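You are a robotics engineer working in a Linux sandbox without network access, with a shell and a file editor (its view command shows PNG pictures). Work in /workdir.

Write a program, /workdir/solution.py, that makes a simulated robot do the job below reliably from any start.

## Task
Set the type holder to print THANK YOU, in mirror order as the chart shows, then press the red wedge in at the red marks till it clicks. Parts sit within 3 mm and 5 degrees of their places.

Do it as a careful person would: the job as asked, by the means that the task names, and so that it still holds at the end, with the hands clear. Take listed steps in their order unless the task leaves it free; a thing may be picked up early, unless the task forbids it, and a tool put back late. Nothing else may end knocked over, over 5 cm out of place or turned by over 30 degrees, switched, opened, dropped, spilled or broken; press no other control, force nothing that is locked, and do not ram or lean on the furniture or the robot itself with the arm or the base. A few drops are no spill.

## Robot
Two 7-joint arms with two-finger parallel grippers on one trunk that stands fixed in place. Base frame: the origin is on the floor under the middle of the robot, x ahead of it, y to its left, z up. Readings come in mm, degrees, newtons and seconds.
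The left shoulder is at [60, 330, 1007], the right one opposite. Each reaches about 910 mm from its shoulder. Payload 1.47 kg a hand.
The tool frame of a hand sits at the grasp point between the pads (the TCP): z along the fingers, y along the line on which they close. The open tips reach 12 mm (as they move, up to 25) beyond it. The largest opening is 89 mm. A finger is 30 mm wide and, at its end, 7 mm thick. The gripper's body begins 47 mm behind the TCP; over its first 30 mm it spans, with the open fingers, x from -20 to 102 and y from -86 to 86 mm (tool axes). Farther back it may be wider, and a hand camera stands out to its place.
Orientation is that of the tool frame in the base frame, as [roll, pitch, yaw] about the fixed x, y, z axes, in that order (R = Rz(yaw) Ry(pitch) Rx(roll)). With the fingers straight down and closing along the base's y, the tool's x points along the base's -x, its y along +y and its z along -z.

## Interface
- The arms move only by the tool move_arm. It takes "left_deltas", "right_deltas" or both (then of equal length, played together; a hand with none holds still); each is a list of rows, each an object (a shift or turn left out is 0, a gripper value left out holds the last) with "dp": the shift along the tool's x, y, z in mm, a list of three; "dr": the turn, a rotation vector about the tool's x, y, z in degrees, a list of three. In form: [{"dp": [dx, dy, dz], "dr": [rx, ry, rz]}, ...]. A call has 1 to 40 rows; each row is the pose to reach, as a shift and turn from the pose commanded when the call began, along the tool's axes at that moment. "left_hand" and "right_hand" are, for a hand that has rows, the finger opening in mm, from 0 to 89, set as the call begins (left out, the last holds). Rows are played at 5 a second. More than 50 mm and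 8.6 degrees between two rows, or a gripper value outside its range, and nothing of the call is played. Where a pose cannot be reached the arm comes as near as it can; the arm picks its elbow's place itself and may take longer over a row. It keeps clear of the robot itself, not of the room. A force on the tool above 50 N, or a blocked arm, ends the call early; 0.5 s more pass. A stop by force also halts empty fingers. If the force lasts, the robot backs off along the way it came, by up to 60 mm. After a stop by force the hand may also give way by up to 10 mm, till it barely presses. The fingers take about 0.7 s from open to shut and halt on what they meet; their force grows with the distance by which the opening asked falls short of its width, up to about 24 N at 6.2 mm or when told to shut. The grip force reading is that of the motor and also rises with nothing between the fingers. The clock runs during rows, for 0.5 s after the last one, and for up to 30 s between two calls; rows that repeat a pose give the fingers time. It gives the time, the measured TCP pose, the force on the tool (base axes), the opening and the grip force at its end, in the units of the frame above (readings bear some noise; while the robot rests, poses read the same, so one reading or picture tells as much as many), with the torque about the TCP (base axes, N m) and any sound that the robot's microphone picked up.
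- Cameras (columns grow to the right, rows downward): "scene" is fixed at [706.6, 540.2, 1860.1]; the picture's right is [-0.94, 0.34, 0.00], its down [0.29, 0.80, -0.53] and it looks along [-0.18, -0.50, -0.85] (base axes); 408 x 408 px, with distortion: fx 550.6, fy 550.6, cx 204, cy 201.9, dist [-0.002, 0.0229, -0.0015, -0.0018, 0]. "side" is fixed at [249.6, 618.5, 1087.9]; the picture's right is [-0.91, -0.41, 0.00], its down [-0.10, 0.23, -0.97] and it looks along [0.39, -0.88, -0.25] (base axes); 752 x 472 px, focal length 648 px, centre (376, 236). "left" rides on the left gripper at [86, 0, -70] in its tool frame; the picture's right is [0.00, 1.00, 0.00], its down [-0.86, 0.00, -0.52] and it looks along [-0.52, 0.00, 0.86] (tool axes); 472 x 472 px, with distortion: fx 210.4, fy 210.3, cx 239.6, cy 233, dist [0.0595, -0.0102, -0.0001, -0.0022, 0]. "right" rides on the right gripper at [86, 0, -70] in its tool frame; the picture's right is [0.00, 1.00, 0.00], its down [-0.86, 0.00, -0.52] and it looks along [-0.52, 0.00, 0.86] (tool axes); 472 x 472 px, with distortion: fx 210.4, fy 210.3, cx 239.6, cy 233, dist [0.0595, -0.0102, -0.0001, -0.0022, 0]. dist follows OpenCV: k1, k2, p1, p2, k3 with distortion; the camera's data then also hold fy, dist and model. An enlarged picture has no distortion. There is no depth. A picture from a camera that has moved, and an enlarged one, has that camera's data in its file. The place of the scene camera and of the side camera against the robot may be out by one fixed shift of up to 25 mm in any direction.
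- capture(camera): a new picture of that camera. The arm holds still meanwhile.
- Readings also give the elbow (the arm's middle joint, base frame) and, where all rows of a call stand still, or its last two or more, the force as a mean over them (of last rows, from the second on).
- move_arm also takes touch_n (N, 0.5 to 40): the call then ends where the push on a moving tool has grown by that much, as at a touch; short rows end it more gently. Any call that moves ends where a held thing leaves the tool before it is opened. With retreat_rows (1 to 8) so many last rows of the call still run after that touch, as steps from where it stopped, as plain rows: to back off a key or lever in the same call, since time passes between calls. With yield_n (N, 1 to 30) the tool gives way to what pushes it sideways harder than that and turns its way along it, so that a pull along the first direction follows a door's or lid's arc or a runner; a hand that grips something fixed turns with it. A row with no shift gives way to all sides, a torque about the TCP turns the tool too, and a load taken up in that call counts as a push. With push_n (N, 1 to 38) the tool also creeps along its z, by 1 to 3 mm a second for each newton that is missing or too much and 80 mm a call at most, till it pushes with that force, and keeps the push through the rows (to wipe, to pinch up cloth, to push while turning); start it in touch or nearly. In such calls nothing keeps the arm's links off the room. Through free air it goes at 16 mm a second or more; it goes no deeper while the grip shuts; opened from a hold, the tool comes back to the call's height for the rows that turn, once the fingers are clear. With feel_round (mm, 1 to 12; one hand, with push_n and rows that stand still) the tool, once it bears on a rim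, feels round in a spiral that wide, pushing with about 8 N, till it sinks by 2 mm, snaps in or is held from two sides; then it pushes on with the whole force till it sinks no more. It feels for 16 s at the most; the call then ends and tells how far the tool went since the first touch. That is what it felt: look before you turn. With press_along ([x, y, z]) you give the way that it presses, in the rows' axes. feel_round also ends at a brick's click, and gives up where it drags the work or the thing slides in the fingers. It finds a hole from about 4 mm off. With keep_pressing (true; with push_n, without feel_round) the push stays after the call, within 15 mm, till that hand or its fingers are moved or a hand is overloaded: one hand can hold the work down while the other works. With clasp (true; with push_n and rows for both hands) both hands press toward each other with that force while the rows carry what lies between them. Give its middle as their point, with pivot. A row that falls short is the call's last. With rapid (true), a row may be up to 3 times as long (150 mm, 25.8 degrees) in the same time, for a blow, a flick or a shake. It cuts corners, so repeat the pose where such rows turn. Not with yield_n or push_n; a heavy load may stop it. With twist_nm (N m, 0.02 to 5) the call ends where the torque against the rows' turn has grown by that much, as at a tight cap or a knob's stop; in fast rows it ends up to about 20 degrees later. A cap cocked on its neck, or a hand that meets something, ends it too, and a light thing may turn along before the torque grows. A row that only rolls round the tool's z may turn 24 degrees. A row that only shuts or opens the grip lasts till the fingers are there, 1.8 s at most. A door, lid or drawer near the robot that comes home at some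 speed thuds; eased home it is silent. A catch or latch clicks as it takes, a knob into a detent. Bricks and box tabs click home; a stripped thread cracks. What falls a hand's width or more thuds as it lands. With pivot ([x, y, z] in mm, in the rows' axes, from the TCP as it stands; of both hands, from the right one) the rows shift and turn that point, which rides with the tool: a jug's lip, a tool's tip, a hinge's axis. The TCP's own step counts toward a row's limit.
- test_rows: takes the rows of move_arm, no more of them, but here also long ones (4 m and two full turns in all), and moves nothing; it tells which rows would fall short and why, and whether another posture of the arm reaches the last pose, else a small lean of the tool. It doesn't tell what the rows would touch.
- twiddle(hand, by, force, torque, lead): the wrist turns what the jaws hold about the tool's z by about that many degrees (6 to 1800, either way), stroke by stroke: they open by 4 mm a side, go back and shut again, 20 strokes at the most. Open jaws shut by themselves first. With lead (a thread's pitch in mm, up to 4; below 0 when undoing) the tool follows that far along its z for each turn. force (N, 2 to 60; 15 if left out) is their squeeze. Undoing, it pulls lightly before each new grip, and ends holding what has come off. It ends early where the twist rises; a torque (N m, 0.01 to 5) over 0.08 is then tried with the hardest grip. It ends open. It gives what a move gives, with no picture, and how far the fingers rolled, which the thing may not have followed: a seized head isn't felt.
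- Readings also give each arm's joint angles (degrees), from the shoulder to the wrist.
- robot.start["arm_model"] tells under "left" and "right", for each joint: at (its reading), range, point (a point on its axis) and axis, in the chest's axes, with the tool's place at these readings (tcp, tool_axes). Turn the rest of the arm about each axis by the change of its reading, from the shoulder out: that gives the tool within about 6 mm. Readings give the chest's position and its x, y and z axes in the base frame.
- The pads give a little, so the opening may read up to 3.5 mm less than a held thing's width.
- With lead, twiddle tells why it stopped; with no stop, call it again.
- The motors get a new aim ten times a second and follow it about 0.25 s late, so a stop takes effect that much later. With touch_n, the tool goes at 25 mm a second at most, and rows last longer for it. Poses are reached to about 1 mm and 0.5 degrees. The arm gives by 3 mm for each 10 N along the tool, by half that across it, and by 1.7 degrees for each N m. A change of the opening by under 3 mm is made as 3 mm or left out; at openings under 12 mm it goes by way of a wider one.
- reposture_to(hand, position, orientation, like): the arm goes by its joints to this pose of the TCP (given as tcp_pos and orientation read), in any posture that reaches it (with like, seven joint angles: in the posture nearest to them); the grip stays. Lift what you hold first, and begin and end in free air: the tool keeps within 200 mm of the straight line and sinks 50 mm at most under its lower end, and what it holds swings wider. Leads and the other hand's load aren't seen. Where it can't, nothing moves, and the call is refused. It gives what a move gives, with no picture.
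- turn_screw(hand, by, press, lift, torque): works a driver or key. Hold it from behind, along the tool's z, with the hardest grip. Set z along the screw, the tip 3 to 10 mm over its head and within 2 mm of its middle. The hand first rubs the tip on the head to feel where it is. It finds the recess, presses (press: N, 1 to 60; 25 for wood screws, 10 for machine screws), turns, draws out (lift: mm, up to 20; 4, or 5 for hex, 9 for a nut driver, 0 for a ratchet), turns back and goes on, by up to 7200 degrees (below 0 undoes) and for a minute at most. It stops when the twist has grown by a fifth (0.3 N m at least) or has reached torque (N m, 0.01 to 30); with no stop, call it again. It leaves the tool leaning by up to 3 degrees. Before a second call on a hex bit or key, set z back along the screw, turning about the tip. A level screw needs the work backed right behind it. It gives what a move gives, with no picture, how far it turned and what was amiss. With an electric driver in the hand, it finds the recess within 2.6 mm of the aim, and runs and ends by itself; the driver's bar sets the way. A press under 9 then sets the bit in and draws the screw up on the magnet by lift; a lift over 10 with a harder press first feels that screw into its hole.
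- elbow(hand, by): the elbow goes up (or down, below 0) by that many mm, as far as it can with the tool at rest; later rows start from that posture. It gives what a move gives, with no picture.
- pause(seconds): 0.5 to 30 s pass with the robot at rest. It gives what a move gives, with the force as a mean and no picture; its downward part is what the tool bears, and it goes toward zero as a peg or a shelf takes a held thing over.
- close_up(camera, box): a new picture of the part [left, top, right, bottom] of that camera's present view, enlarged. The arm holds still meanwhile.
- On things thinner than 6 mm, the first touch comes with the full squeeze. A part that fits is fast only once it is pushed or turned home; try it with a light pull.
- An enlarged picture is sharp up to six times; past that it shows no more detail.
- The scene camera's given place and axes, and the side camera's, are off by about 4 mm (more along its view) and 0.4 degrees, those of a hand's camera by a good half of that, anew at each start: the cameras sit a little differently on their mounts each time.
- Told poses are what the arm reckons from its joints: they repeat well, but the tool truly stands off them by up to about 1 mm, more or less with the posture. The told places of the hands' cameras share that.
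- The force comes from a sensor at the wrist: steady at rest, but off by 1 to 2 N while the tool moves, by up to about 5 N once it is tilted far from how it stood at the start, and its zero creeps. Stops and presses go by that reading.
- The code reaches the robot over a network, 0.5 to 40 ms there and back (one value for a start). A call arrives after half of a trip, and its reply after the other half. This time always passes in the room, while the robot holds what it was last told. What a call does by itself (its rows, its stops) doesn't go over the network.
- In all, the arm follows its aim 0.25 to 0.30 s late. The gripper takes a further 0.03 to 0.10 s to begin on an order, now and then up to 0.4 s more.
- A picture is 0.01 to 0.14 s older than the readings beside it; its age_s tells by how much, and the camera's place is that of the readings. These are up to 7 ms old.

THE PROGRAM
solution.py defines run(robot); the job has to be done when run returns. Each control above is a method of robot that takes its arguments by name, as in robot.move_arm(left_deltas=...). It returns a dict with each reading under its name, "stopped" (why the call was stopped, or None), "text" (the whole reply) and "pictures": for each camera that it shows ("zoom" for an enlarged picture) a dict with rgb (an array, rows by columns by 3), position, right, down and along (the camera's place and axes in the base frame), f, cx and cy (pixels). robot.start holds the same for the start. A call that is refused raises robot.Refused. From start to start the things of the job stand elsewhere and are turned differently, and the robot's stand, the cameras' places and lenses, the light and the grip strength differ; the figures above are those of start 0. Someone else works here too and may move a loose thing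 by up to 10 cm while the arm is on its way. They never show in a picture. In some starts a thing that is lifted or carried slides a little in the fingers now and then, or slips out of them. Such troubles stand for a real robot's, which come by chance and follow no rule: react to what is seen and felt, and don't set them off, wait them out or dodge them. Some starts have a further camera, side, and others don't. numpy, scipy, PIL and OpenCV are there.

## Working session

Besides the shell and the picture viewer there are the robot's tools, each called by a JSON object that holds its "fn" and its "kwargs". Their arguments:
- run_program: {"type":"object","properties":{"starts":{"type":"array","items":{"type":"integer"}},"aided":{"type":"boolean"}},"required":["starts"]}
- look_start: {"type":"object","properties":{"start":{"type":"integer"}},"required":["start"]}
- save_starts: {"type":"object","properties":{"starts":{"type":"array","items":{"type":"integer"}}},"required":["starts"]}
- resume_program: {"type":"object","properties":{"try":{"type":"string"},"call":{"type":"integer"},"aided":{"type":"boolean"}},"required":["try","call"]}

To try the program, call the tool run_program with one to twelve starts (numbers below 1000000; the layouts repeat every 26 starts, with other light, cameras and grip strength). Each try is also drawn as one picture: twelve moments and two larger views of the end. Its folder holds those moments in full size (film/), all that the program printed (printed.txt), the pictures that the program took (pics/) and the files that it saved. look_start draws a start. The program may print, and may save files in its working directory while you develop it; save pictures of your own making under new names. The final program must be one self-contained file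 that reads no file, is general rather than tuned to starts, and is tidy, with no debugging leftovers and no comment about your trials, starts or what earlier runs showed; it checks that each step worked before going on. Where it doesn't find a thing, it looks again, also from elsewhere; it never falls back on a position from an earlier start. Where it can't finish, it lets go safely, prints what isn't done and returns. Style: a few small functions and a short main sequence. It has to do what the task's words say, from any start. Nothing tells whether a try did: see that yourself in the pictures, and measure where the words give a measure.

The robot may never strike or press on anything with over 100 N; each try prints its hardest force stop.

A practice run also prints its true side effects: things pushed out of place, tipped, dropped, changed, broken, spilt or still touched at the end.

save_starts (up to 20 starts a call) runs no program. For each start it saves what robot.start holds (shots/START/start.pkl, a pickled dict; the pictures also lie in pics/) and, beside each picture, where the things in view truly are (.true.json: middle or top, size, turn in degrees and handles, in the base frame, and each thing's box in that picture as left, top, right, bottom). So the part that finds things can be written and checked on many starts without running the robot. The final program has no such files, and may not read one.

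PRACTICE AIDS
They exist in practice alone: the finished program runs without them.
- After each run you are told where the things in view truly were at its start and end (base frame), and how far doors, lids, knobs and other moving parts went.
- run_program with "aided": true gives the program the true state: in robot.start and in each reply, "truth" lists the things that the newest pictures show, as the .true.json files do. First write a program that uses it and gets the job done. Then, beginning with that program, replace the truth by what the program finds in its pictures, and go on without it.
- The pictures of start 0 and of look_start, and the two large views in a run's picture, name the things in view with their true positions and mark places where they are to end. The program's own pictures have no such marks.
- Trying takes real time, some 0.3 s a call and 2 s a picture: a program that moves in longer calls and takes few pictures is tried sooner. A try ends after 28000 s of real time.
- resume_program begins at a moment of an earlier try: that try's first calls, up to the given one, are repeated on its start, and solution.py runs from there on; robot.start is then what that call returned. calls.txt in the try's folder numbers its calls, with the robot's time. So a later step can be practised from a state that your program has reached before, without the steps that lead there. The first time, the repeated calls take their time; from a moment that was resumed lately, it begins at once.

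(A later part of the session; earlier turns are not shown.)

```bash
cd /workdir; cat src/a_geom.py src/b_parts.py src/c_view.py src/d_arm.py
```

```text
"""Set the type holder to print THANK YOU and lock the line with the red wedge.

The hand cameras find the holder and the loose pieces and read their signs. The pieces are set one by one,
from the far end of the channel toward the red marks; one that lies on its side is first stood up on the
board. Each is looked at before it is taken, in the fingers, and in its slot. Last, the wedge is pressed
till it clicks and the line is read once more.

Lengths are mm, angles degrees, poses 4x4 matrices in the base frame. A piece's frame sits at its
middle, with x along the line of type and z toward its printing face (the wedge: toward its head).
The holder's frame sits at the middle of its top, with x toward the red marks.
"""
import functools
import itertools

import cv2
import numpy as np
from numpy.linalg import inv, norm
from scipy.spatial import ConvexHull
from scipy.spatial.transform import Rotation


class Trouble(Exception):
    """A step did not work."""


# ---------------------------------------------------------------- geometry

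def frame(axes, origin):
    T = np.eye(4)
    T[:3, :3], T[:3, 3] = axes, origin
    return T


def pose(x=0, y=0, z=0, yaw=0, pitch=0, roll=0):
    return frame(Rotation.from_euler('xyz', [roll, pitch, yaw], degrees=True).as_matrix(), [x, y, z])


def apply(T, points):
    return np.asarray(points, float) @ T[:3, :3].T + T[:3, 3]


def unit(v):
    return v / (norm(v, axis=-1, keepdims=True) + 1e-9)


def turn_of(T):
    return Rotation.from_matrix(T[:3, :3]).as_rotvec(degrees=True)


def yaw_of(T):
    return np.degrees(np.arctan2(T[1, 0], T[0, 0]))


def apart(A, B):
    """The distance and the angle between two poses."""
    return norm(A[:3, 3] - B[:3, 3]), norm(turn_of(inv(A) @ B))


def agree(A, B, distance, angle):
    return all(np.less(apart(A, B), (distance, angle)))


def grid(*ticks):
    return np.array(list(itertools.product(*ticks)), float)


def spread(low, high, step):
    return np.linspace(low, high, int(np.ceil(norm(np.subtract(high, low)) / step)) + 1)


def skin(spans, step):
    """Points all over the surface of a box."""
    points = grid(*(spread(low, high, step) for low, high in spans))
    return points[np.isclose(points[:, :, None], spans).any((1, 2))]


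class Solid:
    """A convex body, given by its corners."""

    def __init__(self, *corners):
        self.corners = np.vstack(corners)
        self.planes = np.unique(ConvexHull(self.corners).equations.round(6), axis=0)

    def moved(self, T):
        return Solid(apply(T, self.corners))

    def heights(self, points):
        """How far the points lie outside each face."""
        return points @ self.planes[:, :3].T + self.planes[:, 3]

    def distance(self, points):
        return self.heights(points).max(-1)

    def hides(self, eye, points):
        """Whether the lines of sight to the points pass through the body."""
        first, last = self.heights(eye) + 0.05, self.heights(points) + 0.05
        crossing = first / (first - last + 1e-9)
        enters = np.where(first > last, crossing, 0).max(-1)
        leaves = np.where(first < last, crossing, 1).min(-1)
        return np.maximum(enters, 0) < np.minimum(leaves, 1)

    def edges(self):
        """Points along the edges, each with its edge's direction."""
        on_face, rows = abs(self.heights(self.corners)) < 0.01, []
        for a, b in itertools.combinations(on_face.T, 2):
            if (a & b).sum() == 2:
                start, end = self.corners[a & b]
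                rows += [(point, unit(end - start)) for point in spread(start, end, 1.5)[1:-1]]
        return np.array(rows)


def box(*spans):
    return Solid(grid(*spans))


def outline(solids, eye):
    """The edge points of a group of solids that can be seen from the eye."""
    edges = np.vstack([solid.edges for solid in solids])
    return edges[~np.any([solid.hides(eye, edges[:, 0]) for solid in solids], axis=0)]


# ---------------------------------------------------------------- the parts

HOLDER_TOP = 773  # about; the true height is felt

# The holder and what stands round it, in the holder's frame.
BOARD_TOP, TABLE_TOP, CHANNEL_FLOOR = -24, -33, -10
BOARD = box((-280, 280), (-75, 165), (TABLE_TOP, BOARD_TOP))
HOLDER = box((-104, 104), (-21, 21), (BOARD_TOP, 0))
HOLDER_WALLS = [box((-104, 104), (-21, 21), (BOARD_TOP, CHANNEL_FLOOR)),
                *(box((-104, 104), span, (BOARD_TOP, 0)) for span in ((-21, -11.4), (11.4, 21))),
                *(box(span, (-21, 21), (BOARD_TOP, 0)) for span in ((-104, -94), (94, 104)))]
RED_MARKS = [box((82, 102), (side * 13.7, side * 20.7), (-1, 0.1)) for side in (-1, 1)]
HOLDER_RIM = np.vstack([solid.edges[solid.edges[:, 0, 2] > -0.01] for solid in (HOLDER, *RED_MARKS)])
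CHART = Solid(grid((-125, 125), (80, 160), [BOARD_TOP]), grid((-125, 125), [160], [58]))
TABLE_EDGE = -146
TABLE = box((-900, 366), (TABLE_EDGE, 259), (-100, TABLE_TOP))
OTHER_THINGS = [box((-900, -323), (-125, 215), (TABLE_TOP, -15)), box((-900, -338), (-110, 200), (TABLE_TOP, -8)),
                box((-900, -425), (100, 259), (TABLE_TOP, 260))]
WALLS = [box((375, 900), (-900, 900), (-800, 900)), box((-900, 900), (268, 900), (-800, 900))]


class Shape:
    """A kind of loose piece: its size, and its solids, of which the last is the brightly coloured one."""

    def __init__(self, size, *solids):
        self.size, self.solids = np.array(size), solids
        self.hull = Solid(*(solid.corners for solid in solids))
        self.points = np.vstack([self.hull.corners, self.hull.edges[::2, 0]])

    def outline(self, eye):
        return outline(self.solids, eye)


BLOCK = Shape((16, 22, 27), box((-7.8, 7.8), (-10.85, 10.85), (-13.4, 10.4)), box((-7, 7), (-10, 10), (10.2, 13.5)))
WEDGE = Shape((12, 22, 24), Solid(grid((-6, 6), (-11, 11), (-5, 11.6)), grid((-3.5, 3.5), (-10, 10), [-12])))

# The line as the chart shows it, and the slot of each piece in the holder's frame.
LINE = ['flower', 'U', 'O', 'Y', 'heart', 'K', 'N', 'A', 'H', 'T', 'flower']
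SIGNS = sorted({*LINE, 'E', 'R', 'S'})
WEDGE_SLOT = pose(88, 0, CHANNEL_FLOOR + 12)
ORDER = [*((sign, pose(-86 + 16 * index, 0, CHANNEL_FLOOR + 13.5)) for index, sign in enumerate(LINE)),
         ('wedge', WEDGE_SLOT)]


# ---------------------------------------------------------------- pictures

WEAK_FIT, FAIR_FIT, GOOD_FIT = 0.4, 0.5, 0.6
SLIDING, TUMBLING = np.eye(6)[[0, 1, 5]], np.eye(6)[[0, 1, 3, 4, 5]]


class View:
    """An enlarged picture, in log colours, with its camera's pose."""

    def __init__(self, picture, correction=np.eye(4)):
        self.colours = np.log(cv2.GaussianBlur(picture['rgb'].astype(np.float32), (0, 0), 0.8) + 6)
        self.axes = np.array([picture['right'], picture['down'], picture['along']]) @ correction[:3, :3].T
        self.eye = apply(correction, picture['position'])
        self.focal, self.centre = picture['f'], np.array([picture['cx'], picture['cy']])
        self.middle = np.array(self.colours.shape[:2]) / 2

    def pixels(self, points):
        local = (points - self.eye) @ self.axes.T
        return self.centre + self.focal * local[..., :2] / np.maximum(local[..., 2:], 1e-3)

    def scale(self, point):
        """Pixels to the millimetre at a point."""
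        return self.focal / ((point - self.eye) @ self.axes[2])

    def shows(self, points):
        pixels = self.pixels(points)
        return ((pixels > 2) & (pixels < self.colours.shape[0] - 3)).all(-1)

    def on_level(self, pixel, height):
        ray = np.append((pixel - self.centre) / self.focal, 1) @ self.axes
        return self.eye + ray * (height - self.eye[2]) / ray[2]

    def sample(self, points):
        """The colours at a table of points."""
        return cv2.remap(self.colours, self.pixels(points).astype(np.float32), None, cv2.INTER_LINEAR,
                         borderMode=cv2.BORDER_REPLICATE)

    def flatten(self, T, xs, ys):
        """The picture as it would lie on the xy plane of the frame T."""
        return self.sample(apply(T, np.dstack(np.broadcast_arrays(xs[None, :], ys[:, None], 0))))


def warmth(colours):
    return colours[..., 0] - colours[..., 2]


def redness(colours):
    """Below zero for wood, near zero for grey and for the printing pads, far above for red."""
    return colours[..., 0] - 2 * colours[..., 1] + colours[..., 2]


def edge_offsets(view, points, along, reach):
    """For points on edges: the way across the edge, how far that way the colours step, and how clearly."""
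    across, offsets = unit(np.cross(points - view.eye, along)), np.linspace(-reach, reach, 21)
    probes, half = points[:, None] + offsets[:, None] * across[:, None], max(0.3, reach / 6) * across[:, None]
    steps = norm(sum(view.sample(probes + slide + half) - view.sample(probes + slide - half)
                     for slide in np.multiply.outer((-0.5, 0, 0.5), along[:, None])), axis=-1) / 3
    peaks = (steps / (steps.max(1, keepdims=True) + 1e-6) * np.exp(-0.5 * (offsets / reach) ** 2)) ** 12
    return across, peaks @ offsets / (peaks.sum(1) + 1e-12), np.minimum(np.ptp(steps, axis=1) / 0.12, 1)


def fit_edges(view, edges_from, T, freedoms, reaches, blinds=()):
    """Pull a model onto the edges in a view. Returns the share of its edges that were found, and its pose.

    edges_from(eye) gives the model's edge points that face the eye, and the blinds may hide some of these.
    The rows of freedoms are the motions (shift, turn) that the model may make.
    """
    for reach in reaches:
        edges = edges_from(apply(inv(T), view.eye))
        points = apply(T, edges[:, 0])
        seen = np.all([view.shows(points), *(~blind.hides(view.eye, points) for blind in blinds)], axis=0)
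        if seen.sum() < 20:
            return 0, T
        across, offsets, weights = edge_offsets(view, points[seen], edges[seen, 1] @ T[:3, :3].T, reach)
        rows = np.hstack([across, np.cross(points[seen] - T[:3, 3], across)]) @ freedoms.T
        motion = np.zeros(len(freedoms))
        for scale in (1, 0.7, 0.5):
            trust = weights / (1 + ((offsets - rows @ motion) / (scale * reach)) ** 2) ** 2
            motion = np.linalg.solve((rows.T * trust) @ rows + 0.05 * np.eye(len(motion)), (rows.T * trust) @ offsets)
        shift, turn = np.split(motion @ freedoms, 2)
        T = frame(Rotation.from_rotvec(turn).as_matrix() @ T[:3, :3], T[:3, 3] + shift)
    return trust.mean(), T


def ranked(scored):
    return sorted(scored, key=lambda entry: -entry[0])


def best(scored):
    return ranked(scored)[0]


def shifts_and_turn(axis):
    return np.vstack([np.eye(6)[:3], np.append((0, 0, 0), axis)])


def match_holder(view, guess, reach, step, yaws):
    """Search a picture for the holder's colours: grey on wood, with two red marks. Returns a score and a pose."""
    xs, ys = np.arange(-124, 125, step), np.arange(-44, 45, step)
    plan = np.dstack(np.broadcast_arrays(xs[None, :], ys[:, None], -0.5))
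    model = np.where((HOLDER.distance(plan) < 0)[..., None], (0.2, 0), (1, -0.3))
    model[np.any([mark.distance(plan) < 0 for mark in RED_MARKS], axis=0)] = (1.2, 1.2)
    found = []
    for yaw in yaws:
        T = guess @ pose(yaw=yaw)
        colours = view.flatten(T, np.arange(-124 - reach, 125 + reach, step), np.arange(-44 - reach, 45 + reach, step))
        tones = np.dstack([warmth(colours), redness(colours)]).clip(-0.5, 1.2)
        _, score, _, place = cv2.minMaxLoc(cv2.matchTemplate(tones, model.astype(np.float32), cv2.TM_CCOEFF_NORMED))
        found.append((score, T @ pose(*(np.array(place) * step - reach))))
    return best(found)


# ---------------------------------------------------------------- the arms

CAMERA = pose(86, 0, -70) @ frame([[0, -0.856, -0.517], [1, 0, 0], [0, -0.517, 0.856]], 0)
HAND_BODY = np.vstack([skin(spans, 12) for spans in (
    ((-26, 26), (-51, 51), (-75, -46)), ((-37, 37), (-51, 51), (-150, -75)), ((-56, -32), (-16, 16), (-122, -83)),
    ((75, 104), (-13, 13), (-100, -68)), ((104, 110), (-13, 13), (-92, -80)), ((37, 75), (-6, 6), (-125, -100)))])
DOWNWARD, NO_LOAD = pose(roll=180), np.zeros((0, 3))


def tip_length(opening):
    """How far the fingertips reach beyond the grasp point."""
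    return np.interp(opening, (0, 22, 32, 45, 60, 89), (24.3, 25, 24.8, 23.3, 21.3, 12))


@functools.cache
def finger_points(opening):
    """Points all over both fingers and their links, in the tool's frame."""
    inner, tip = opening / 2, tip_length(opening)
    finger = np.vstack([skin(((-15, 15), (inner, inner + 7.4), (tip - 44, tip)), 4),
                        skin(((-8.5, 8.5), (inner + 7, inner + 13), (tip - 44, tip - 10)), 5),
                        skin(((-13, 13), (inner, inner + 30), (tip - 60, tip - 44)), 8),
                        skin(((-13, 13), (inner + 30, inner + 52), (tip - 85, tip - 58)), 8)])
    return np.vstack([finger, finger * (1, -1, 1)])


def gap(points, solids):
    return np.min([solid.distance(points) for solid in solids], axis=0)


def hand_gap(T, opening, solids):
    """The room left round the hand; its body is given 6 mm more than the fingers."""
    return min(gap(apply(T, finger_points(opening)), solids).min(), gap(apply(T, HAND_BODY), solids).min() - 6)


class Arm:
    """One arm with its gripper and its camera.

    The aim is the pose last commanded, and the load is the piece in the fingers with its grasp. The berth is
    the room that the arm takes up at rest. The caution is a margin round the limbs that grows if they meet something.
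    """

    def __init__(self, robot, side, bench):
        self.robot, self.side, self.bench = robot, side, bench
        model = robot.start['arm_model'][side]
        chest = frame(np.transpose(robot.start['chest axes']), robot.start['chest position'])
        self.stance, self.limits = np.array(model['at']), np.array(model['range'])
        self.pivots, self.axes = apply(chest, model['point']), unit(np.array(model['axis']) @ chest[:3, :3].T)
        self.stance_tool = chest @ frame(np.transpose(model['tool_axes']), model['tcp'])
        self.rest = pose(*self.pivots[0] + (330, 50, 20), yaw=90) @ DOWNWARD
        self.ahead = pose(540, 0.2 * self.pivots[0, 1], self.rest[2, 3], yaw=90) @ DOWNWARD
        self.berth = box((-65, 120), (-70, 70), (-330, 30)).moved(self.rest)
        self.mount_error, self.calibrated, self.load = np.eye(4), False, None
        self.caution, self.refused = 0, np.zeros((0, 7))
        self.read(robot.start)
        self.aim = self.tool

    def read(self, reply):
        angles = Rotation.from_euler('xyz', reply[f'{self.side}_orientation'], degrees=True)
        self.tool = frame(angles.as_matrix(), reply[f'{self.side}_tcp_pos'])
        self.joints = np.array(reply[f'{self.side}_joint angles'])
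        self.opening = reply[f'{self.side}_grip_width']
        return reply

    def chain(self, joints):
        """For rows of joint angles: the tool poses, and each joint's point and axis."""
        T, pivots, axes = np.tile(np.eye(4), (len(joints), 1, 1)), [], []
        for pivot, axis, angles in zip(self.pivots, self.axes, (joints - self.stance).T):
            pivots.append(T[:, :3, :3] @ pivot + T[:, :3, 3])
            axes.append(T[:, :3, :3] @ axis)
            step = np.tile(np.eye(4), (len(joints), 1, 1))
            step[:, :3, :3] = Rotation.from_rotvec(np.outer(angles, axis), degrees=True).as_matrix()
            step[:, :3, 3] = pivot - step[:, :3, :3] @ pivot
            T = T @ step
        return T @ self.stance_tool, np.stack(pivots, 1), np.stack(axes, 1)

    def adjust(self, joints, tools):
        """Bring rows of joint angles onto tool poses, keeping the elbow's swing. Returns them, and which are usable."""
        joints, moving = np.array(joints, float), [0, 1, 3, 4, 5, 6]
        for _ in range(30):
            present, pivots, axes = self.chain(joints)
            turns = Rotation.from_matrix(tools[..., :3, :3] @ present[:, :3, :3].transpose(0, 2, 1)).as_rotvec()
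            error = np.hstack([(tools[..., :3, 3] - present[:, :3, 3]) / 300, turns])
            reached = norm(error, axis=1) < 1e-3
            if reached.all():
                break
            J = np.dstack([np.cross(axes, present[:, None, :3, 3] - pivots) / 300, axes])[:, moving]
            step = np.linalg.solve(J @ J.transpose(0, 2, 1) + 2e-3 * np.eye(6), J @ error[..., None])[..., 0]
            joints[:, moving] += np.degrees(step / np.maximum(1, abs(step).max(1, keepdims=True) / 0.5))
        joints = (joints + 180) % 360 - 180
        in_range = ((joints > self.limits[:, 0] + 6) & (joints < self.limits[:, 1] - 6)).all(1)
        return joints, reached & in_range & (joints[:, 3] > 40)

    def limb_gap(self, joints):
        """For rows of joint angles: the room left round elbow, forearm and wrist, taken as a string of balls."""
        tools, pivots, axes = self.chain(joints)
        outward = np.sign(self.pivots[0, 1]) * axes
        elbow, wrist, flange = pivots[:, 3], pivots[:, 5], tools[:, :3, 3] - 160 * tools[:, :3, 2]
        balls = [(elbow, 62), (elbow + 75 * outward[:, 3], 62), (wrist, 48), (wrist + 62 * outward[:, 5], 47),
                 (flange, 50), (flange - 50 * tools[:, :3, 2], 44), (flange - 95 * tools[:, :3, 2], 46),
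                 (0.3 * elbow + 0.7 * wrist + 55 * outward[:, 5], 52), (0.6 * elbow + 0.4 * wrist, 75)]
        solids = self.bench.fixtures + [other.berth for other in self.bench.arms if other is not self]
        return np.min([gap(centres, solids) - radius for centres, radius in balls], axis=0) - self.caution

    def posture(self, T):
        """Joint angles that reach T with the arm clear of the room, or None."""
        offset = T[:3, 3] - 150 * T[:3, 2] - self.pivots[0]
        bearing = np.degrees(np.arctan2(offset[1], offset[0])) * self.axes[0, 2]
        joints, usable = self.adjust([[bearing, 10, swing, 100, 0, 60, 0] for swing in (0, 20, -20, 40, -40)], T)
        shunned = (abs(joints[:, None] - self.refused)[..., :6] < 8).all(2).any(1)
        joints = joints[usable & ~shunned & (abs(joints[:, 5]) > 10)]
        room = self.limb_gap(joints) if len(joints) else [0]
        return joints[np.argmax(np.minimum(room, 30))] if max(room) > 5 else None

    def is_free(self, start, end, load, is_last):
        """Whether a sweep keeps arm, hand and load 5 mm clear, or as clear as at its start or at the way's end."""
        opening = np.ptp(load[:, 1]) if len(load) else self.opening
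        joints, carried = spread(start, end, 3), np.vstack([finger_points(round(opening)), HAND_BODY, load])
        swept = np.array([apply(T, carried) for T in self.chain(joints)[0]])
        rooms = np.array([self.limb_gap(joints) + 3, gap(swept, self.bench.solids()).min(1)])
        needed = np.clip(rooms[:, -1] - 1, 0.5, 5) if is_last else 5
        return all(rooms.min(1) > np.minimum(needed, rooms[:, 0] - 1))

    def route(self, goal, load=NO_LOAD):
        """Postures that lead to the goal in free sweeps of the joints, directly or over raised points; or none."""
        def raised(T):
            inward = unit((self.rest - T)[:3, 3] * (1, 1, 0))
            return [pose(z=45) @ T, pose(*40 * inward + (0, 0, 110)) @ T, pose(*130 * inward + (0, 0, 130)) @ T]

        @functools.cache
        def stop(index):
            return self.joints if index < 0 else self.posture([*vias, goal][index])

        @functools.cache
        def free(a, b):
            return stop(b) is not None and self.is_free(stop(a), stop(b), load, b == len(vias))

        vias = [self.aim, *raised(self.aim), self.ahead, self.rest, *raised(goal)[::-1]]
        for count in range(0 if stop(len(vias)) is None else 5):
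            for chosen in itertools.combinations(range(len(vias)), count):
                stops = (-1, *chosen, len(vias))
                if all(free(a, b) for a, b in itertools.pairwise(stops)):
                    return [stop(index) for index in stops]
        return []

    def escort(self, first, goal, load, track):
        """Postures, from the first one on, that take the load along a track to the goal; or none."""
        last, stages = self.posture(goal), []
        if last is None:
            return []
        marks = np.hstack([track[:, :3], first + track[:, 3:] * (last - first)])
        for a, b in itertools.pairwise(marks):
            count = np.ceil(max(norm((b - a)[:3]) / 90, abs(b - a)[3:].max() / 40))
            stages += list(np.linspace(a, b, int(count) + 1)[1:])
        places, seeds = np.split(np.array(stages), [3], axis=1)
        tools = self.chain(seeds)[0]
        tools[:, :3, 3] = places - tools[:, :3, :3] @ load.mean(0)
        joints, usable = self.adjust(seeds, tools)
        postures = [first, *joints]
        free = (self.is_free(a, b, load, b is postures[-1]) for a, b in itertools.pairwise(postures))
        return postures if usable.all() and all(free) else []

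    def sweep(self, joints, T=None, halvings=2):
        """Turn the joints to a posture, which gives the pose T; by halves if that is refused."""
        T = self.chain(joints[None])[0][0] if T is None else T
        try:
            reply = self.read(self.robot.reposture_to(
                hand=self.side, position=T[:3, 3].tolist(), like=joints.tolist(),
                orientation=Rotation.from_matrix(T[:3, :3]).as_euler('xyz', degrees=True).tolist()))
        except self.robot.Refused as refusal:
            if not halvings:
                self.refused = np.vstack([self.refused, joints])
                raise Trouble(f'a move was refused: {refusal}') from None
            self.sweep((self.joints + joints) / 2, None, halvings - 1)
            return self.sweep(joints, T, halvings - 1)
        self.aim = self.tool if reply['stopped'] else T
        if reply['stopped']:
            self.caution += 10 * ('blocked' in reply['stopped'])
            raise Trouble(reply['stopped'])
        if abs(self.joints - joints).max() > 35:
            raise Trouble('the arm has taken another posture')

    def travel(self, goal, load=NO_LOAD, tracks=()):
        """Go to a pose through free air, in stages so short that the arm keeps to the way that was checked."""
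        escorts = (self.escort(self.joints, goal, load, track) for track in tracks)
        postures = next(filter(None, escorts), None) or self.route(goal, load)
        if not postures:
            raise Trouble('there is no free way to a pose')
        stages = []
        for a, b in itertools.pairwise(postures):
            length = norm(np.diff(self.chain(spread(a, b, 10))[0][:, :3, 3], axis=0), axis=1).sum()
            count = 1 + int(max(length / (120 if len(load) else 300), abs(b - a).max() / 55))
            stages += list(np.linspace(a, b, count + 1)[1:])
        for joints in stages[:-1]:
            self.sweep(joints)
        self.sweep(stages[-1], goal)

    def glide(self, goal, step=20, opening=None, hold=2, **options):
        """Move in a straight line, step mm to a row, then hold still for some rows."""
        change = inv(self.aim) @ goal
        shift, turn = change[:3, 3], turn_of(change)
        count = min(38, max(1, int(np.ceil(max(norm(shift) / step, norm(turn) / 6)))))
        rows = [{'dp': (shift * share).tolist(), 'dr': (turn * share).tolist()}
                for share in np.minimum(np.arange(1, count + hold + 1) / count, 1)]
        if opening is not None:
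            options[f'{self.side}_hand'] = float(opening)
        reply = self.read(self.robot.move_arm(**{f'{self.side}_deltas': rows}, **options))
        self.aim = self.tool if reply['stopped'] else goal
        return reply

    def grip(self, opening):
        self.glide(self.aim, opening=opening, hold=4)

    def picture(self, left, top, size):
        picture = self.robot.close_up(camera=self.side, box=[left, top, left + size, top + size])['pictures']['zoom']
        return View(picture, self.tool @ self.mount_error @ inv(self.tool))

    def close_up(self, point, radius):
        """An enlarged picture of the ball round a point."""
        lens = self.robot.start['pictures'][self.side]
        local = apply(inv(self.tool @ self.mount_error @ CAMERA), point)
        slant = local[:2] / local[2]
        middle = (lens['cx'], lens['cy']) + lens['f'] * slant * (1 + lens['dist'][0] * slant @ slant)
        size = int(np.clip(2 * radius * lens['f'] * norm(local) / local[2] ** 2, 78, 472))
        return self.picture(*np.clip(middle - size / 2, 0, 472 - size).astype(int).tolist(), size)

    def calibrate(self):
        """Find the camera's true place on its mount from the open fingertips, which must show dark on bright."""
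        if not self.calibrated:
            inner = self.opening / 2
            marks = np.array([np.array([point, way, outward]) * (1, side, 1) for start, end, way, outward in (
                ((15, inner + 7.4, 4), (15, inner + 7.4, 16), (0, 0, 1), (0, 1, 0)),
                ((15, inner + 3, 18.9), (15, inner + 6.5, 18.9), (0, 1, 0), (0, 0, 1)))
                for point in np.linspace(start, end, 12) for side in (-1, 1)])
            view = self.close_up(apply(self.tool, (15, 0, 12)), 48)
            share, seen = best(fit_edges(view, lambda eye: marks, self.tool @ pose(y=y), shifts_and_turn(view.axes[2]),
                                         (5, 4, 3, 1.5, 0.8, 0.6)) for y in (0, -3, 3))
            inside, outside = view.sample(apply(seen, [marks[:, 0] - marks[:, 2], marks[:, 0] + marks[:, 2]])).mean(-1)
            if share > 0.96 and (outside - inside).min() > 0.3 and agree(seen, self.tool, 10, 0.9):
                self.mount_error, self.calibrated = inv(seen) @ self.tool, True
        return self.calibrated
```

```bash
cd /workdir; cat src/e_find.py src/f_read.py
```

```text
# ---------------------------------------------------------------- finding pieces

RESTING = [pose(yaw=yaw, pitch=pitch, roll=roll) for pitch, roll, turn in (
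    (0, 0, 180), (0, 180, 180), (90, 0, 360), (0, 90, 360)) for yaw in range(0, turn, 10)]
TILTS = [*(pose(**{axis: angle}) for axis in ('pitch', 'roll') for angle in (25, 67, 113)),
         *(pose(pitch=90) @ pose(yaw=angle) for angle in (30, 60, 120, 150))]
LEANING = [pose(yaw=yaw) @ tilt for tilt in TILTS for yaw in range(0, 360, 12)]


def coloured_patches(view, shape, lead):
    """Outlines of the patches in the colour of the wedge, or of the pads; these are pinker than wood by the lead."""
    colours = cv2.GaussianBlur(view.colours, (0, 0), 0.9)
    orange = colours[..., 0] - colours[..., 1]
    pink = orange - 0.7 * (colours[..., 1] - colours[..., 2])
    wood = np.median(pink[orange >= min(0.17, orange.max())]).clip(-0.09, 0.02)
    mask = np.uint8((pink > 0.4) & (orange > 0.55))
    if shape is BLOCK:
        mask = np.uint8((pink > wood + lead) & (orange > 0.27) & (cv2.dilate(mask, np.ones((11, 11))) == 0))
    return cv2.findContours(mask, cv2.RETR_EXTERNAL, cv2.CHAIN_APPROX_NONE)[0]


def patch_at(view, shape, place, lead):
    """A mask, at half the picture's size, of the most likely coloured patch near a place."""
    scale, mask = view.scale(place), np.zeros(view.colours.shape[:2], np.uint8)

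    def merit(patch):
        distance = -min(0, cv2.pointPolygonTest(patch, view.pixels(place).tolist(), True)) / scale
        return min(cv2.contourArea(patch) / scale ** 2, 60) * np.exp(-(distance / 16) ** 2)

    patch = max(coloured_patches(view, shape, lead), key=merit, default=None)
    if patch is not None and merit(patch) > 3:
        cv2.drawContours(mask, [patch], 0, 1, -1)
    return mask[::2, ::2].copy()


def middle_of(mask):
    moments = cv2.moments(mask)
    return np.array([moments['m10'], moments['m01']]) / (moments['m00'] + 1e-9)


def paint(view, shape, T):
    """Where a piece at the pose T would show its bright colour, at half the picture's size."""
    mask, eye = np.zeros(np.array(view.colours.shape[:2]) // 2, np.uint8), apply(inv(T), view.eye)
    for solid in sorted(shape.solids, key=lambda solid: (solid is shape.solids[-1]) == (eye[2] > 10)):
        corners = cv2.convexHull(np.round(8 * view.pixels(apply(T, solid.corners))).astype(np.int32))
        cv2.fillConvexPoly(mask, corners, int(solid is shape.solids[-1]), shift=4)
    return mask


def overlap(a, b):
    return cv2.countNonZero(a & b) / (cv2.countNonZero(a | b) + 1)


def settle(shape, T, eye, holder):
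    """Slide a pose along the line of sight until the piece rests on the lowest level that has room for it."""
    sight = T[:3, 3] - eye
    for level in (TABLE_TOP, BOARD_TOP, CHANNEL_FLOOR, 0):
        drop = holder[2, 3] + level - apply(T, shape.hull.corners)[:, 2].min()
        rested = pose(*sight * drop / sight[2]) @ T
        if gap(apply(inv(holder) @ rested, shape.points), [BOARD, *HOLDER_WALLS]).min() > -2.5:
            break
    return rested


def fit_to_patch(view, shape, patch, holder, turns, freedoms, guesses, blinds):
    """Try the turns on a coloured patch and refine the best on the edges. Returns a score and a pose.

    A pose counts for more if it agrees with one of the guesses, which come from other views.
    """
    spot = 2 * middle_of(patch)

    def placed(T):
        T = pose(*view.on_level(spot, holder[2, 3] - 15)) @ T
        for _ in range(2):
            shift = view.on_level(spot, T[2, 3]) - view.on_level(2 * middle_of(paint(view, shape, T)), T[2, 3])
            T = settle(shape, pose(*shift) @ T, view.eye, holder)
        return overlap(paint(view, shape, T), patch), T

    def refined(T, reaches):
        share, T = fit_edges(view, shape.outline, T, freedoms, reaches, blinds)
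        score = share * view.shows(apply(T, shape.points)).mean() * (0.6 + 0.4 * overlap(paint(view, shape, T), patch))
        T = settle(shape, T, view.eye, holder)
        return score + 0.12 * any(agree(guess, T @ pose(yaw=yaw), 5, 5) for guess in guesses for yaw in (0, 180)), T

    fits = [*((1, T) for T in guesses), *map(placed, turns)]
    for count, reaches in ((24, (2.5, 1.3)), (4, (1.5, 1)), (2, (1, 0.7))):
        fits = [refined(T, reaches) for _, T in ranked(fits)[:count]]
    return best(fits)


def oblongs(view, middle, reach):
    """Scores and poses of the shapes like a block's end that a view shows on the level of a point."""
    ticks = np.arange(-reach - 14, reach + 15)
    for yaw in range(0, 180, 10):
        colours = view.flatten(pose(*middle, yaw), ticks, ticks)
        across, along = (abs(cv2.Sobel(colours, -1, *order)).mean(-1).clip(0, 0.6) for order in ((1, 0), (0, 1)))
        sides = [*(np.roll(cv2.blur(across, (1, 19)), shift, 1) for shift in (-8, 8)),
                 *(np.roll(cv2.blur(along, (13, 1)), shift, 0) for shift in (-11, 11))]
        merit = (np.min(sides, 0) + np.mean(sides, 0) - cv2.blur(across + along, (9, 15)))[14:-14, 14:-14]
        for row, column in np.argwhere((merit == cv2.dilate(merit, np.ones((15, 15)))) & (merit > 0.3)):
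            yield merit[row, column], pose(*middle, yaw) @ pose(column - reach, row - reach)


def face_down_blocks(view, pixel, reach, holder):
    """Scores and poses of the blocks round a pixel that stand on their pads and show an end of plain wood."""
    def is_bare(end):
        spot, tones = apply(inv(holder), end[:3, 3]), warmth(view.flatten(end, np.arange(-6, 7), np.arange(-9, 10)))
        return (HOLDER.distance(spot) > 6 and TABLE.distance(spot + (0, 0, TABLE_TOP - 9)) < 0
                and 0.5 < tones.mean() < 1.3 and tones.std() < 0.05)

    def fit(end):
        T = settle(BLOCK, end @ pose(z=-13.5) @ DOWNWARD, view.eye, holder)
        share, T = fit_edges(view, lambda eye: outline(BLOCK.solids[:1], eye), T, SLIDING, (2.5, 1.5, 1, 0.7))
        return share * view.shows(apply(T, BLOCK.points)).mean() * is_bare(T @ pose(z=-13.5)), T

    ends = [end for _, end in ranked(oblongs(view, view.on_level(pixel, holder[2, 3]), reach)) if is_bare(end)]
    return [fit(end) for end in ends[:30]]


def is_steady(shape, T, props):
    """Whether a piece at the pose T lies flat or has one of the props to lean on."""
    points = apply(T, shape.points)
    return abs(T[2, :3]).max() > 0.98 or gap(points[points[:, 2] > points[:, 2].min() + 6], props).min() < 4


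def fit_piece(view, shape, place, holder, guesses, blinds):
    """The score and the pose of the piece that a view shows near a place."""
    found, props = (0, pose(*place)), [*blinds, *(solid.moved(holder) for solid in (BOARD, CHART, *OTHER_THINGS))]
    for lead, turns, freedoms in ((0.14, RESTING, SLIDING), (0.09, RESTING, SLIDING), (0.14, LEANING, TUMBLING)):
        patch = patch_at(view, shape, place, lead)
        if found[0] < GOOD_FIT and patch.any():
            score, T = fit_to_patch(view, shape, patch, holder, turns, freedoms, guesses, blinds)
            if score > found[0] + (0.08 if is_steady(shape, T, props) else 0.25):
                found = score, T
    if found[0] < GOOD_FIT and shape is BLOCK and any(guess[2, 2] < -0.98 for guess in guesses):
        return best([found, *face_down_blocks(view, view.pixels(place), 20, holder)])
    return found


# ---------------------------------------------------------------- reading type

@functools.cache
def stencil(sign):
    """A sign as it stands on a printing face, mirrored, at four pixels to the millimetre."""
    canvas, turn = np.zeros((200, 200), np.uint8), np.linspace(0, 2 * np.pi, 200)
    if sign == 'flower':
        curve = np.array([np.cos(turn), np.sin(turn)]) * (42 + 38 * abs(np.cos(4 * turn)) ** 0.7)
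        cv2.circle(cv2.fillPoly(canvas, [(100 + curve.T).astype(np.int32)], 255), (100, 100), 17, 0, -1)
    elif sign == 'heart':
        curve = np.array([16 * np.sin(turn) ** 3, np.cos(np.outer(turn, (1, 2, 3, 4))) @ (-13, 5, 2, 1)])
        cv2.fillPoly(canvas, [(100 + 5 * curve.T).astype(np.int32)], 255)
    else:
        cv2.putText(canvas, sign, (30, 160), cv2.FONT_HERSHEY_SIMPLEX, 5, 255, 22)
    left, top, width, height = cv2.boundingRect(canvas)
    columns, rows = (41, 46) if sign.isupper() else (48, 48)
    mirrored = canvas[top:top + height, left:left + width][:, ::-1]
    ink = cv2.resize(mirrored, (columns, rows), interpolation=cv2.INTER_AREA)
    return cv2.GaussianBlur(np.pad(ink, ((7, 7), (1, 1))).astype(np.float32), (0, 0), 1.5)


def ink_on(view, face):
    """How dark a face of a block is all over, at four pixels to the millimetre."""
    return -view.flatten(face, np.arange(-7, 7, 0.25), np.arange(9, -9, -0.25))[..., 0]


def likeness(ink, model):
    return cv2.matchTemplate(np.ascontiguousarray(ink), model, cv2.TM_CCOEFF_NORMED).max()


def read_block(view, T):
    """The sign on an upright block or None, its pose with the sign's head toward y, and whether that is certain.

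    Letters that look the same upside down are told by the label on their front side.
    """
    turns = T, T @ pose(yaw=180)
    score, sign, turn = max((likeness(ink_on(view, turns[turn] @ pose(z=13.5)), stencil(sign)), sign, turn)
                            for turn in (0, 1) for sign in SIGNS)
    if score < 0.74:
        return None, T, False
    if sign not in ('H', 'N', 'O'):
        return sign, turns[turn], True
    slant = unit(apply(inv(T), view.eye))[1]
    turn = int(slant > 0)
    ink = ink_on(view, turns[turn] @ pose(0, -10.85, 2.5, roll=90) @ np.diag([-0.8, 0.8, 1, 1]))
    labelled, blank = likeness(ink, stencil(sign)) > 0.65, ink[10:-10, 6:-6].std() < 0.09
    return (sign, turns[turn ^ int(blank)], True) if abs(slant) > 0.25 and labelled != blank else (sign, T, False)


def read_wedge(view, T):
    """The like of read_block for the wedge, which is told by its red head."""
    head = view.flatten(T @ pose(z=WEDGE.size[2] / 2), np.arange(-3, 4), np.arange(-6, 7))
    return 'wedge' if redness(head).mean() > 0.5 else None, T, True
```

```bash
cd /workdir; cat src/g_bench.py
```

```text
# ---------------------------------------------------------------- the bench

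class Piece:
    """A loose piece as last seen. It is known once its sign and its front side have been made out."""

    def __init__(self, shape, T):
        self.shape, self.pose, self.setbacks = shape, T, 0
        self.sign, self.known = ('wedge', True) if shape is WEDGE else (None, False)

    @property
    def place(self):
        return self.pose[:3, 3]

    @property
    def upright(self):
        return self.pose[2, 2] > 0.98

    def solid(self):
        return self.shape.hull.moved(self.pose)


class Bench:
    """The two arms, and what they have seen of the holder and the pieces.

    The line holds the pieces that are set; it counts as shaken from the time that a hand works at the holder
    until its last piece has been seen in place. The leads are places that need a fresh look, and tried lists
    the grasps of the present piece, so that one that has failed is not taken again.
    """

    def __init__(self, robot):
        self.robot, self.holder, self.fixtures, self.shaken = robot, None, [], False
        self.pieces, self.line, self.leads, self.tried, self.overviews = [], [], [], [], []
        self.holder_looks = itertools.cycle([(25, (90, 135, 45, 0, 180)), (12, (180, 135, 90, 0)),
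                                             (0, (0, 45, 90, 180))])
        self.survey_stands = itertools.cycle([(0, 90), (40, 180), (-40, 0), (20, 270)])
        self.inspection_angles = itertools.cycle([0, 30, -30])
        self.arms = [Arm(robot, side, self) for side in ('right', 'left')]

    def furnish(self, holder, doubt=0):
        """Place the holder and all that stands round it; the walls are taken nearer by the doubt."""
        self.holder = holder
        self.fixtures = [solid.moved(holder) for solid in (BOARD, HOLDER, CHART, TABLE, *OTHER_THINGS)]
        self.fixtures += [wall.moved(holder @ pose(-doubt, -doubt)) for wall in WALLS]

    def solids(self, without=None):
        return self.fixtures + [piece.solid() for piece in self.pieces if piece is not without]

    def on_holder(self, piece):
        return HOLDER.distance(apply(inv(self.holder), piece.place) * (1, 1, 0)) < 1

    def neighbours(self, piece):
        """The loose pieces close to a piece, the nearest first, without the spare letters."""
        others = [other for other in self.pieces if other is not piece and other not in self.line
                  and (other.sign in dict(ORDER) or not other.upright) and norm(other.place - piece.place) < 50]
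        return sorted(others, key=lambda other: norm(other.place - piece.place))

    def make_way(self, arm=None):
        """Park the arms, all but one."""
        for other in reversed(self.arms):
            if other is not arm and not agree(other.aim, other.rest, 10, 10):
                other.travel(other.rest)

    def look_at(self, point, distance, sights=(), spins=(0, 180, 90, 135, 45, 270), arms=None):
        """Bring a camera to bear on a point: along one of the sights (bearing, lean), or as steeply as it can."""
        solids, off_the_wall = self.solids(), [(yaw_of(self.holder) + bearing, 40) for bearing in (45, 0)]
        for sight, arm in itertools.product((*sights, 0, 20, 35, *off_the_wall), arms or self.arms):
            outward = point - arm.pivots[0]
            bearing, lean = sight if np.ndim(sight) else (np.degrees(np.arctan2(outward[1], outward[0])), sight)
            for spin in spins:
                slanted = pose(*point, yaw=bearing, pitch=-lean) @ pose(yaw=yaw_of(self.holder) + spin - bearing)
                T = slanted @ pose(-70, 0, distance - 70) @ DOWNWARD
                if hand_gap(T, 60, solids) > 15 and arm.posture(T) is not None:
                    self.make_way(arm)
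                    if arm.route(T):
                        arm.travel(T)
                        arm.grip(60)
                        if arm.calibrate():
                            return arm
        raise Trouble('no camera can be brought to bear on a place')

    def blinds(self, place):
        """What may hide a part of a piece at a place."""
        walls = [wall for wall in HOLDER_WALLS[1:] if wall.distance(apply(inv(self.holder), place)) < 30]
        return ([piece.solid() for piece in self.pieces if 12 < norm(piece.place - place) < 60]
                + [wall.moved(self.holder) for wall in walls])

    def refit_holder(self, view, blinds=()):
        """Adjust the holder's place to the edges of its top."""
        blinds = [*blinds, *(piece.solid() for piece in self.pieces), CHART.moved(self.holder)]
        share, T = fit_edges(view, lambda eye: HOLDER_RIM, self.holder, SLIDING, (3, 2, 1.2, 0.8, 0.6), blinds)
        if share < 0.35:
            raise Trouble('the holder is not where it was')
        self.furnish(T)

    def find_holder(self):
        """Find the holder from afar and then from above, and feel how high it is."""
        picture = self.robot.close_up(camera='scene', box=[0, 0, 408, 408])['pictures']['zoom']
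        doubt, spins = next(self.holder_looks)
        self.furnish(match_holder(View(picture), pose(600, -200, HOLDER_TOP), 500, 4, range(0, 360, 5))[1], doubt)
        arm = self.look_at(self.holder[:3, 3], 290, spins=spins)
        score, T = match_holder(arm.close_up(self.holder[:3, 3], 180), self.holder, 60, 2, range(-5, 6))
        if score < 0.5:
            raise Trouble('the holder is not to be seen')
        self.furnish(T)
        self.refit_holder(arm.close_up(self.holder[:3, 3], 125))
        arm, over = self.point_at(pose(yaw=90))
        if not arm.glide(pose(z=-10) @ over, step=1, touch_n=3)['stopped']:
            raise Trouble('the holder is not to be felt')
        self.furnish(pose(z=(arm.tool - over)[2, 3]) @ self.holder)
        arm.glide(LIFT @ over)

    def point_at(self, spot):
        """Bring shut fingers close over a spot in the holder's frame. Returns the arm and its pose at the touch."""
        for arm, yaw in itertools.product(self.arms, (0, 180)):
            over = self.holder @ spot @ pose(z=tip_length(0), yaw=yaw) @ DOWNWARD
            if can_reach(arm, over, 0.1):
                self.make_way(arm)
                arm.travel(LIFT @ over)
                arm.grip(0)
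                arm.glide(pose(z=10) @ over, step=10, hold=1)
                return arm, over
        raise Trouble('no hand reaches the holder')

    def study(self, view, shape, place):
        """Enter the piece that a view shows near a place, in the stead of what was thought to be there."""
        guesses = [piece.pose for piece in self.pieces if piece.shape is shape and norm(piece.place - place) < 20]
        score, T = fit_piece(view, shape, place, self.holder, guesses, self.blinds(place))
        if score < FAIR_FIT or any(norm(piece.place - T[:3, 3]) < 10 for piece in self.line):
            return None
        piece = Piece(shape, T)
        for old in [old for old in self.pieces if norm(old.place - T[:3, 3]) < 10]:
            self.pieces.remove(old)
            for turned in (T, T @ pose(yaw=180)):
                if old.shape is shape and agree(old.pose, turned, 5, 10):
                    piece, old.pose = old, turned
        if piece.upright and not piece.known:
            sign, piece.pose, piece.known = read_block(view, piece.pose)
            piece.sign = sign or piece.sign
        self.pieces.append(piece)
        return piece

    def scan(self, arm, view):
        """Study each coloured patch on the table that is not yet accounted for."""
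        blinds = [solid.moved(self.holder) for solid in (CHART, *OTHER_THINGS, *RED_MARKS)]
        for shape in (BLOCK, WEDGE):
            for patch in coloured_patches(view, shape, 0.14):
                place, foot = (view.on_level(patch.mean((0, 1)), self.holder[2, 3] + z) for z in (-8, TABLE_TOP))
                known = [piece.solid() for piece in self.pieces if piece.known or not piece.upright]
                if (cv2.contourArea(patch) > 12 * view.scale(place) ** 2 and norm((place - view.eye)[:2]) < 280
                        and TABLE.distance(apply(inv(self.holder), foot)) < 12
                        and not any(solid.hides(view.eye, foot) for solid in blinds + known)):
                    self.study(arm.close_up(place, 30), shape, place)

    def look_round(self, place, spin=90):
        """Scan the part of the table round a place."""
        arm = self.look_at(np.append(place[:2], self.holder[2, 3] + BOARD_TOP), 290,
                           spins=spin + np.array([0, 45, -45, 90, -90, 180]))
        for left in (0, 222):
            self.overviews.append(arm.picture(left, 0, 250))
            self.scan(arm, self.overviews[-1])

    def survey(self):
        """Look the whole table over, each time from other places."""
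        shift, spin = next(self.survey_stands)
        for x, y in ((240, 90), (240, -80), (0, -50), (-220, -80), (-220, 100)):
            self.look_round(apply(self.holder, (x + shift, y, 0)), spin)

    def search(self):
        """Look for a missing piece: where the last overviews hint at a block on its face, or else everywhere."""
        hints = [fit for view in self.overviews for fit in face_down_blocks(view, view.middle, 170, self.holder)]
        checked, self.overviews = [], []
        for score, T in ranked(hints):
            if score > FAIR_FIT and len(checked) < 3 and gap(T[:3, 3], self.solids() + checked) > 5:
                piece = Piece(BLOCK, T)
                self.pieces.append(piece)
                checked.append(piece.solid())
                try:
                    return self.inspect(piece)
                except Trouble:
                    self.pieces = [other for other in self.pieces if other is not piece]
        self.survey()

    def inspect(self, piece):
        """Look closely at a piece's top and front, each time from another angle."""
        bearings = sorted(yaw_of(piece.pose) + np.array([-90, 90]) + next(self.inspection_angles),
                          key=lambda bearing: -np.cos(np.radians(bearing)))
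        self.confirm(self.look_at(piece.place, 170, [(bearing, 25) for bearing in bearings]), piece)

    def holds(self, piece, slot):
        """Whether a look from the front shows the piece sitting in its slot, the right way round."""
        arm = self.look_at(piece.place, 170, [(yaw_of(self.holder) + 90, 25)], spins=(90, 135, 45, 0, 180))
        view = arm.close_up(piece.place, 30)
        for share, T in ranked(fit_edges(view, piece.shape.outline, self.holder @ slot @ pose(x), SLIDING,
                                         (1.5, 1, 0.7), self.blinds(piece.place)) for x in (0, -2, 2)):
            sign, turned, _ = (read_block if piece.shape is BLOCK else read_wedge)(view, T)
            if share > WEAK_FIT and sign == piece.sign:
                piece.pose = T if sign == 'flower' else turned
                return agree(piece.pose, self.holder @ slot, 3.5, 10)
        return False

    def admit(self, piece, slot):
        """Add a piece to the line if it is seen in its slot. Returns whether it was."""
        if norm(apply(inv(self.holder @ slot), piece.place)) < 3.5 and self.holds(piece, slot):
            self.line, self.shaken, piece.pose = [*self.line, piece], False, self.holder @ slot
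        return piece in self.line

    def confirm(self, arm, piece):
        """Make sure that a piece is where it was thought to be, and see what else is round it."""
        found = self.study(arm.close_up(piece.place, 30), piece.shape, piece.place) is piece
        if not found and piece in self.pieces:
            self.pieces.remove(piece)
        self.scan(arm, arm.close_up(piece.place, 90))
        if not found:
            raise Trouble('a piece is not where it was')
```

```bash
cd /workdir; cat src/h_plan.py
```

```text
# ---------------------------------------------------------------- planning grasps

HOVER, LIFT = pose(z=60), pose(z=40)
FINGER_REACH, FINGER_ROOM, SPARE_OPENING = 25, 1.7, 9
GRASP_ANGLES = [quarter + angle for quarter in range(0, 360, 90) for angle in (0, 20, 35, 55, 70)]
STANDING = [pose(yaw=yaw) for yaw in range(0, 360, 45)]
LYING = [turn @ pose(**{axis: angle}) for turn in STANDING for axis in ('pitch', 'roll') for angle in (90, -90)]


@functools.cache
def bites(shape, axis, angle):
    """The grasps across one axis of a piece from one angle, as tool poses in its frame, the firmest first."""
    attitude = frame(np.roll(np.eye(3), axis - 1, axis=0), 0) @ pose(pitch=angle)
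    face = grid(*(np.arange(size) + 0.5 - size / 2 if index != axis else [0] for index, size in enumerate(shape.size)))
    found = []
    for offset, depth in itertools.product(np.linspace(-11.5, 11.5, 11), range(4, -8, -1)):
        grasp = attitude @ pose(offset, 0, depth - FINGER_REACH)
        x, _, z = apply(inv(grasp), face).T
        area = np.sum((abs(x) < 15) & (z < FINGER_REACH))
        found += [(area - abs(offset), grasp)] * int(area > 55)
    return [grasp for _, grasp in ranked(found)]


def grasp_width(shape, grasp):
    return round(shape.size @ abs(grasp[:3, 1]))


def finger_room(shape, grasp, T, solids):
    """The room that the hand has when it takes or leaves a piece at the pose T."""
    width = grasp_width(shape, grasp)
    return min(hand_gap(T @ grasp, opening, solids) for opening in (width + SPARE_OPENING, width))


def near(solids, T):
    return [solid for solid in solids if solid.distance(T[:3, 3]) < 170]


def points_down(tool, slope):
    """Whether the fingers point downward, and close along a line that slopes by no more than that."""
    return tool[2, 2] < -0.5 and abs(tool[2, 1]) < slope


def can_reach(arm, tool, slope):
    return points_down(tool, slope) and all(arm.posture(up @ tool) is not None for up in (np.eye(4), HOVER))


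def all_ways(bench, shape):
    """Each arm with each angle at which it may hold a piece, and the grasps from that angle."""
    return [(arm, [grasp @ pose(yaw=flip) for grasp in bites(shape, axis, angle)])
            for axis, angle, flip, arm in itertools.product(range(3), GRASP_ANGLES, (0, 180), bench.arms)]


def moves(bench, shape, ways, T, targets, solids):
    """Each target to which a piece can be brought from the pose T, with the arm and the grasp for it."""
    @functools.cache
    def takes(index):
        (arm, grasps), around = ways[index], near(solids, T)
        failed = any(other is arm and agree(tool, T @ grasps[0], 25, 10) for other, tool in bench.tried)
        return not failed and can_reach(arm, T @ grasps[0], 0.35) and [
            grasp for grasp in grasps if finger_room(shape, grasp, T, around) > FINGER_ROOM]

    def leaves(index, target):
        (arm, grasps), around = ways[index], near(solids, target)
        if points_down(target @ grasps[0], 0.1) and takes(index) and can_reach(arm, target @ grasps[0], 0.1):
            for grasp in takes(index):
                if (finger_room(shape, grasp, target, around) > FINGER_ROOM
                        and can_reach(arm, T @ grasp, 0.35) and can_reach(arm, target @ grasp, 0.1)):
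                    return arm, grasp, target
        return None

    def awkwardness(index, target):
        arm, grasps = ways[index]
        leans = sum((1 + (end @ grasps[0])[2, 2]) ** 2 for end in (T, target))
        return leans + 0.01 * bench.arms.index(arm) + 0.005 * abs(grasps[0][2, 1])

    downward = [index for index, (_, grasps) in enumerate(ways) if points_down(T @ grasps[0], 0.35)]
    for target in targets:
        order = sorted(downward, key=lambda index: awkwardness(index, target))
        yield from itertools.islice(filter(None, (leaves(index, target) for index in order)), 1)


def resting_poses(bench, piece, turns):
    """Poses of a piece on free parts of the board; first those that are roomy, near, and far from the table's edge."""
    places = grid(range(-250, 251, 10), range(-50, 121, 10), [BOARD_TOP])
    spots = apply(bench.holder, places)
    room = gap(spots + (0, 0, 20), [solid for solid in bench.solids(without=piece)
                                    if solid.corners[:, 2].max() > spots[0, 2] + 1])
    merit = (np.minimum(room, 50) + 0.25 * np.minimum(places[:, 1], 20)
             - 0.05 * norm(spots - piece.place, axis=1) - 0.08 * norm(spots - bench.arms[0].pivots[0], axis=1))
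    chosen = []
    for spot in spots[room > 22][np.argsort(-merit[room > 22])]:
        if all(norm(spot - other) > 45 for other in chosen):
            chosen.append(spot)
    turns = [frame(bench.holder[:3, :3], 0) @ turn for turn in turns]
    return [pose(*spot - (0, 0, apply(turn, piece.shape.hull.corners)[:, 2].min())) @ turn
            for spot in chosen[:14] for turn in turns]


def rough_move(bench, piece):
    """A move that takes a piece with level jaws, as squarely as room allows, and puts it down as it is; or None."""
    attitude, solids = frame(bench.holder[:3, :3].T @ piece.pose[:3, :3], 0), bench.solids(without=piece)
    targets = [T for T in resting_poses(bench, piece, [turn @ attitude for turn in STANDING])
               if not agree(T, piece.pose, 60, 20)]
    ways = [(arm, grasps) for arm, grasps in all_ways(bench, piece.shape) if abs(grasps[0][1, 1]) > 0.9]
    twists = [inv(attitude) @ pose(yaw=yaw) for yaw in range(0, 180, 12)]
    plans = (moves(bench, piece.shape, [(arm, twist @ grasps) for arm, grasps in ways], piece.pose, targets, solids)
             for twist in sorted(twists, key=lambda twist: grasp_width(piece.shape, twist)))
    return next(itertools.chain.from_iterable(plans), None)


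def plan_move(bench, piece, slot, is_due):
    """A move that sets a piece into a slot if it is due, or else one that brings it a step nearer to that; or None.

    The steps lead from lying to standing to the slot. Of several moves, the one with the safest way is taken.
    """
    solids, ways, is_face_down = bench.solids(without=piece), all_ways(bench, piece.shape), piece.pose[2, 2] < -0.9
    steps = [[slot], resting_poses(bench, piece, STANDING), resting_poses(bench, piece, LYING)]
    steep = [(arm, grasps) for arm, grasps in ways if grasps[0][2, 2] < -0.9 and abs(grasps[0][1, 1]) > 0.9]

    def options(T, step):
        return moves(bench, piece.shape, ways if step else steep, T, steps[step], solids)

    def detour(plan):
        arm, grasp, target = plan
        first, load = arm.posture(HOVER @ piece.pose @ grasp), apply(inv(grasp), piece.shape.points)
        escorts = (arm.escort(first, pose(z=20) @ target @ grasp, load, track)
                   for track in tracks(bench, LIFT @ piece.pose, target, 20))
        return next((index for index, postures in enumerate(escorts) if postures), np.inf)

    for step in range(0 if is_due else 1, 3):
        plans = (plan for plan in itertools.islice(options(piece.pose, step), 30)
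                 if step == 0 or is_face_down or any(options(plan[2], step - 1)))
        if plans := list(itertools.islice(plans, 8)):
            return min(plans, key=detour) if step else plans[0]
    return rough_move(bench, piece)


def tracks(bench, T, target, height):
    """Ways to carry a piece from the pose T to a height over a target, first those on which a slip would do least harm.

    They run straight or in front of the holder. Their rows hold a point, and how much of the turn is done there.
    A piece that is tipped would tumble far, so that is best done last, close over the target.
    """
    start, over, end = T[:3, 3], (LIFT @ target)[:3, 3], target[:3, 3] + (0, 0, height)
    (first, _, low), (last, _, high) = apply(inv(bench.holder), [start, over]).clip(-250, 250)
    middles = np.array([start, over]), apply(bench.holder, [(first, -48, low), (last, -48, high)])
    things = [piece.solid() for piece in bench.pieces] + [solid.moved(bench.holder) for solid in (HOLDER, CHART)]

    def risk(path):
        points = np.vstack([spread(a, b, 5)[1:] for a, b in itertools.pairwise(path)])
        _, inward, fall = (apply(inv(bench.holder), points) - (0, TABLE_EDGE, TABLE_TOP)).T
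        points[:, 2] = bench.holder[2, 3] - 10
        return fall @ (0.1 + 8 * np.exp(-inward / 30) + np.exp(-gap(points, things).clip(10) / 15))

    paths = [[start, *middle + (0, 0, lift), over, end, end] for middle in middles for lift in (0, 20)]
    on_the_way, at_the_end, is_tipped = (0, 0, 1, 1, 1, 1), (0, 0, 0, 0, 0, 1), T[2, :3] @ target[2, :3] < 0.9
    turns = [at_the_end, on_the_way] if is_tipped else [on_the_way]
    return [np.column_stack([path, turn]) for turn in turns for path in sorted(paths, key=risk)]
```

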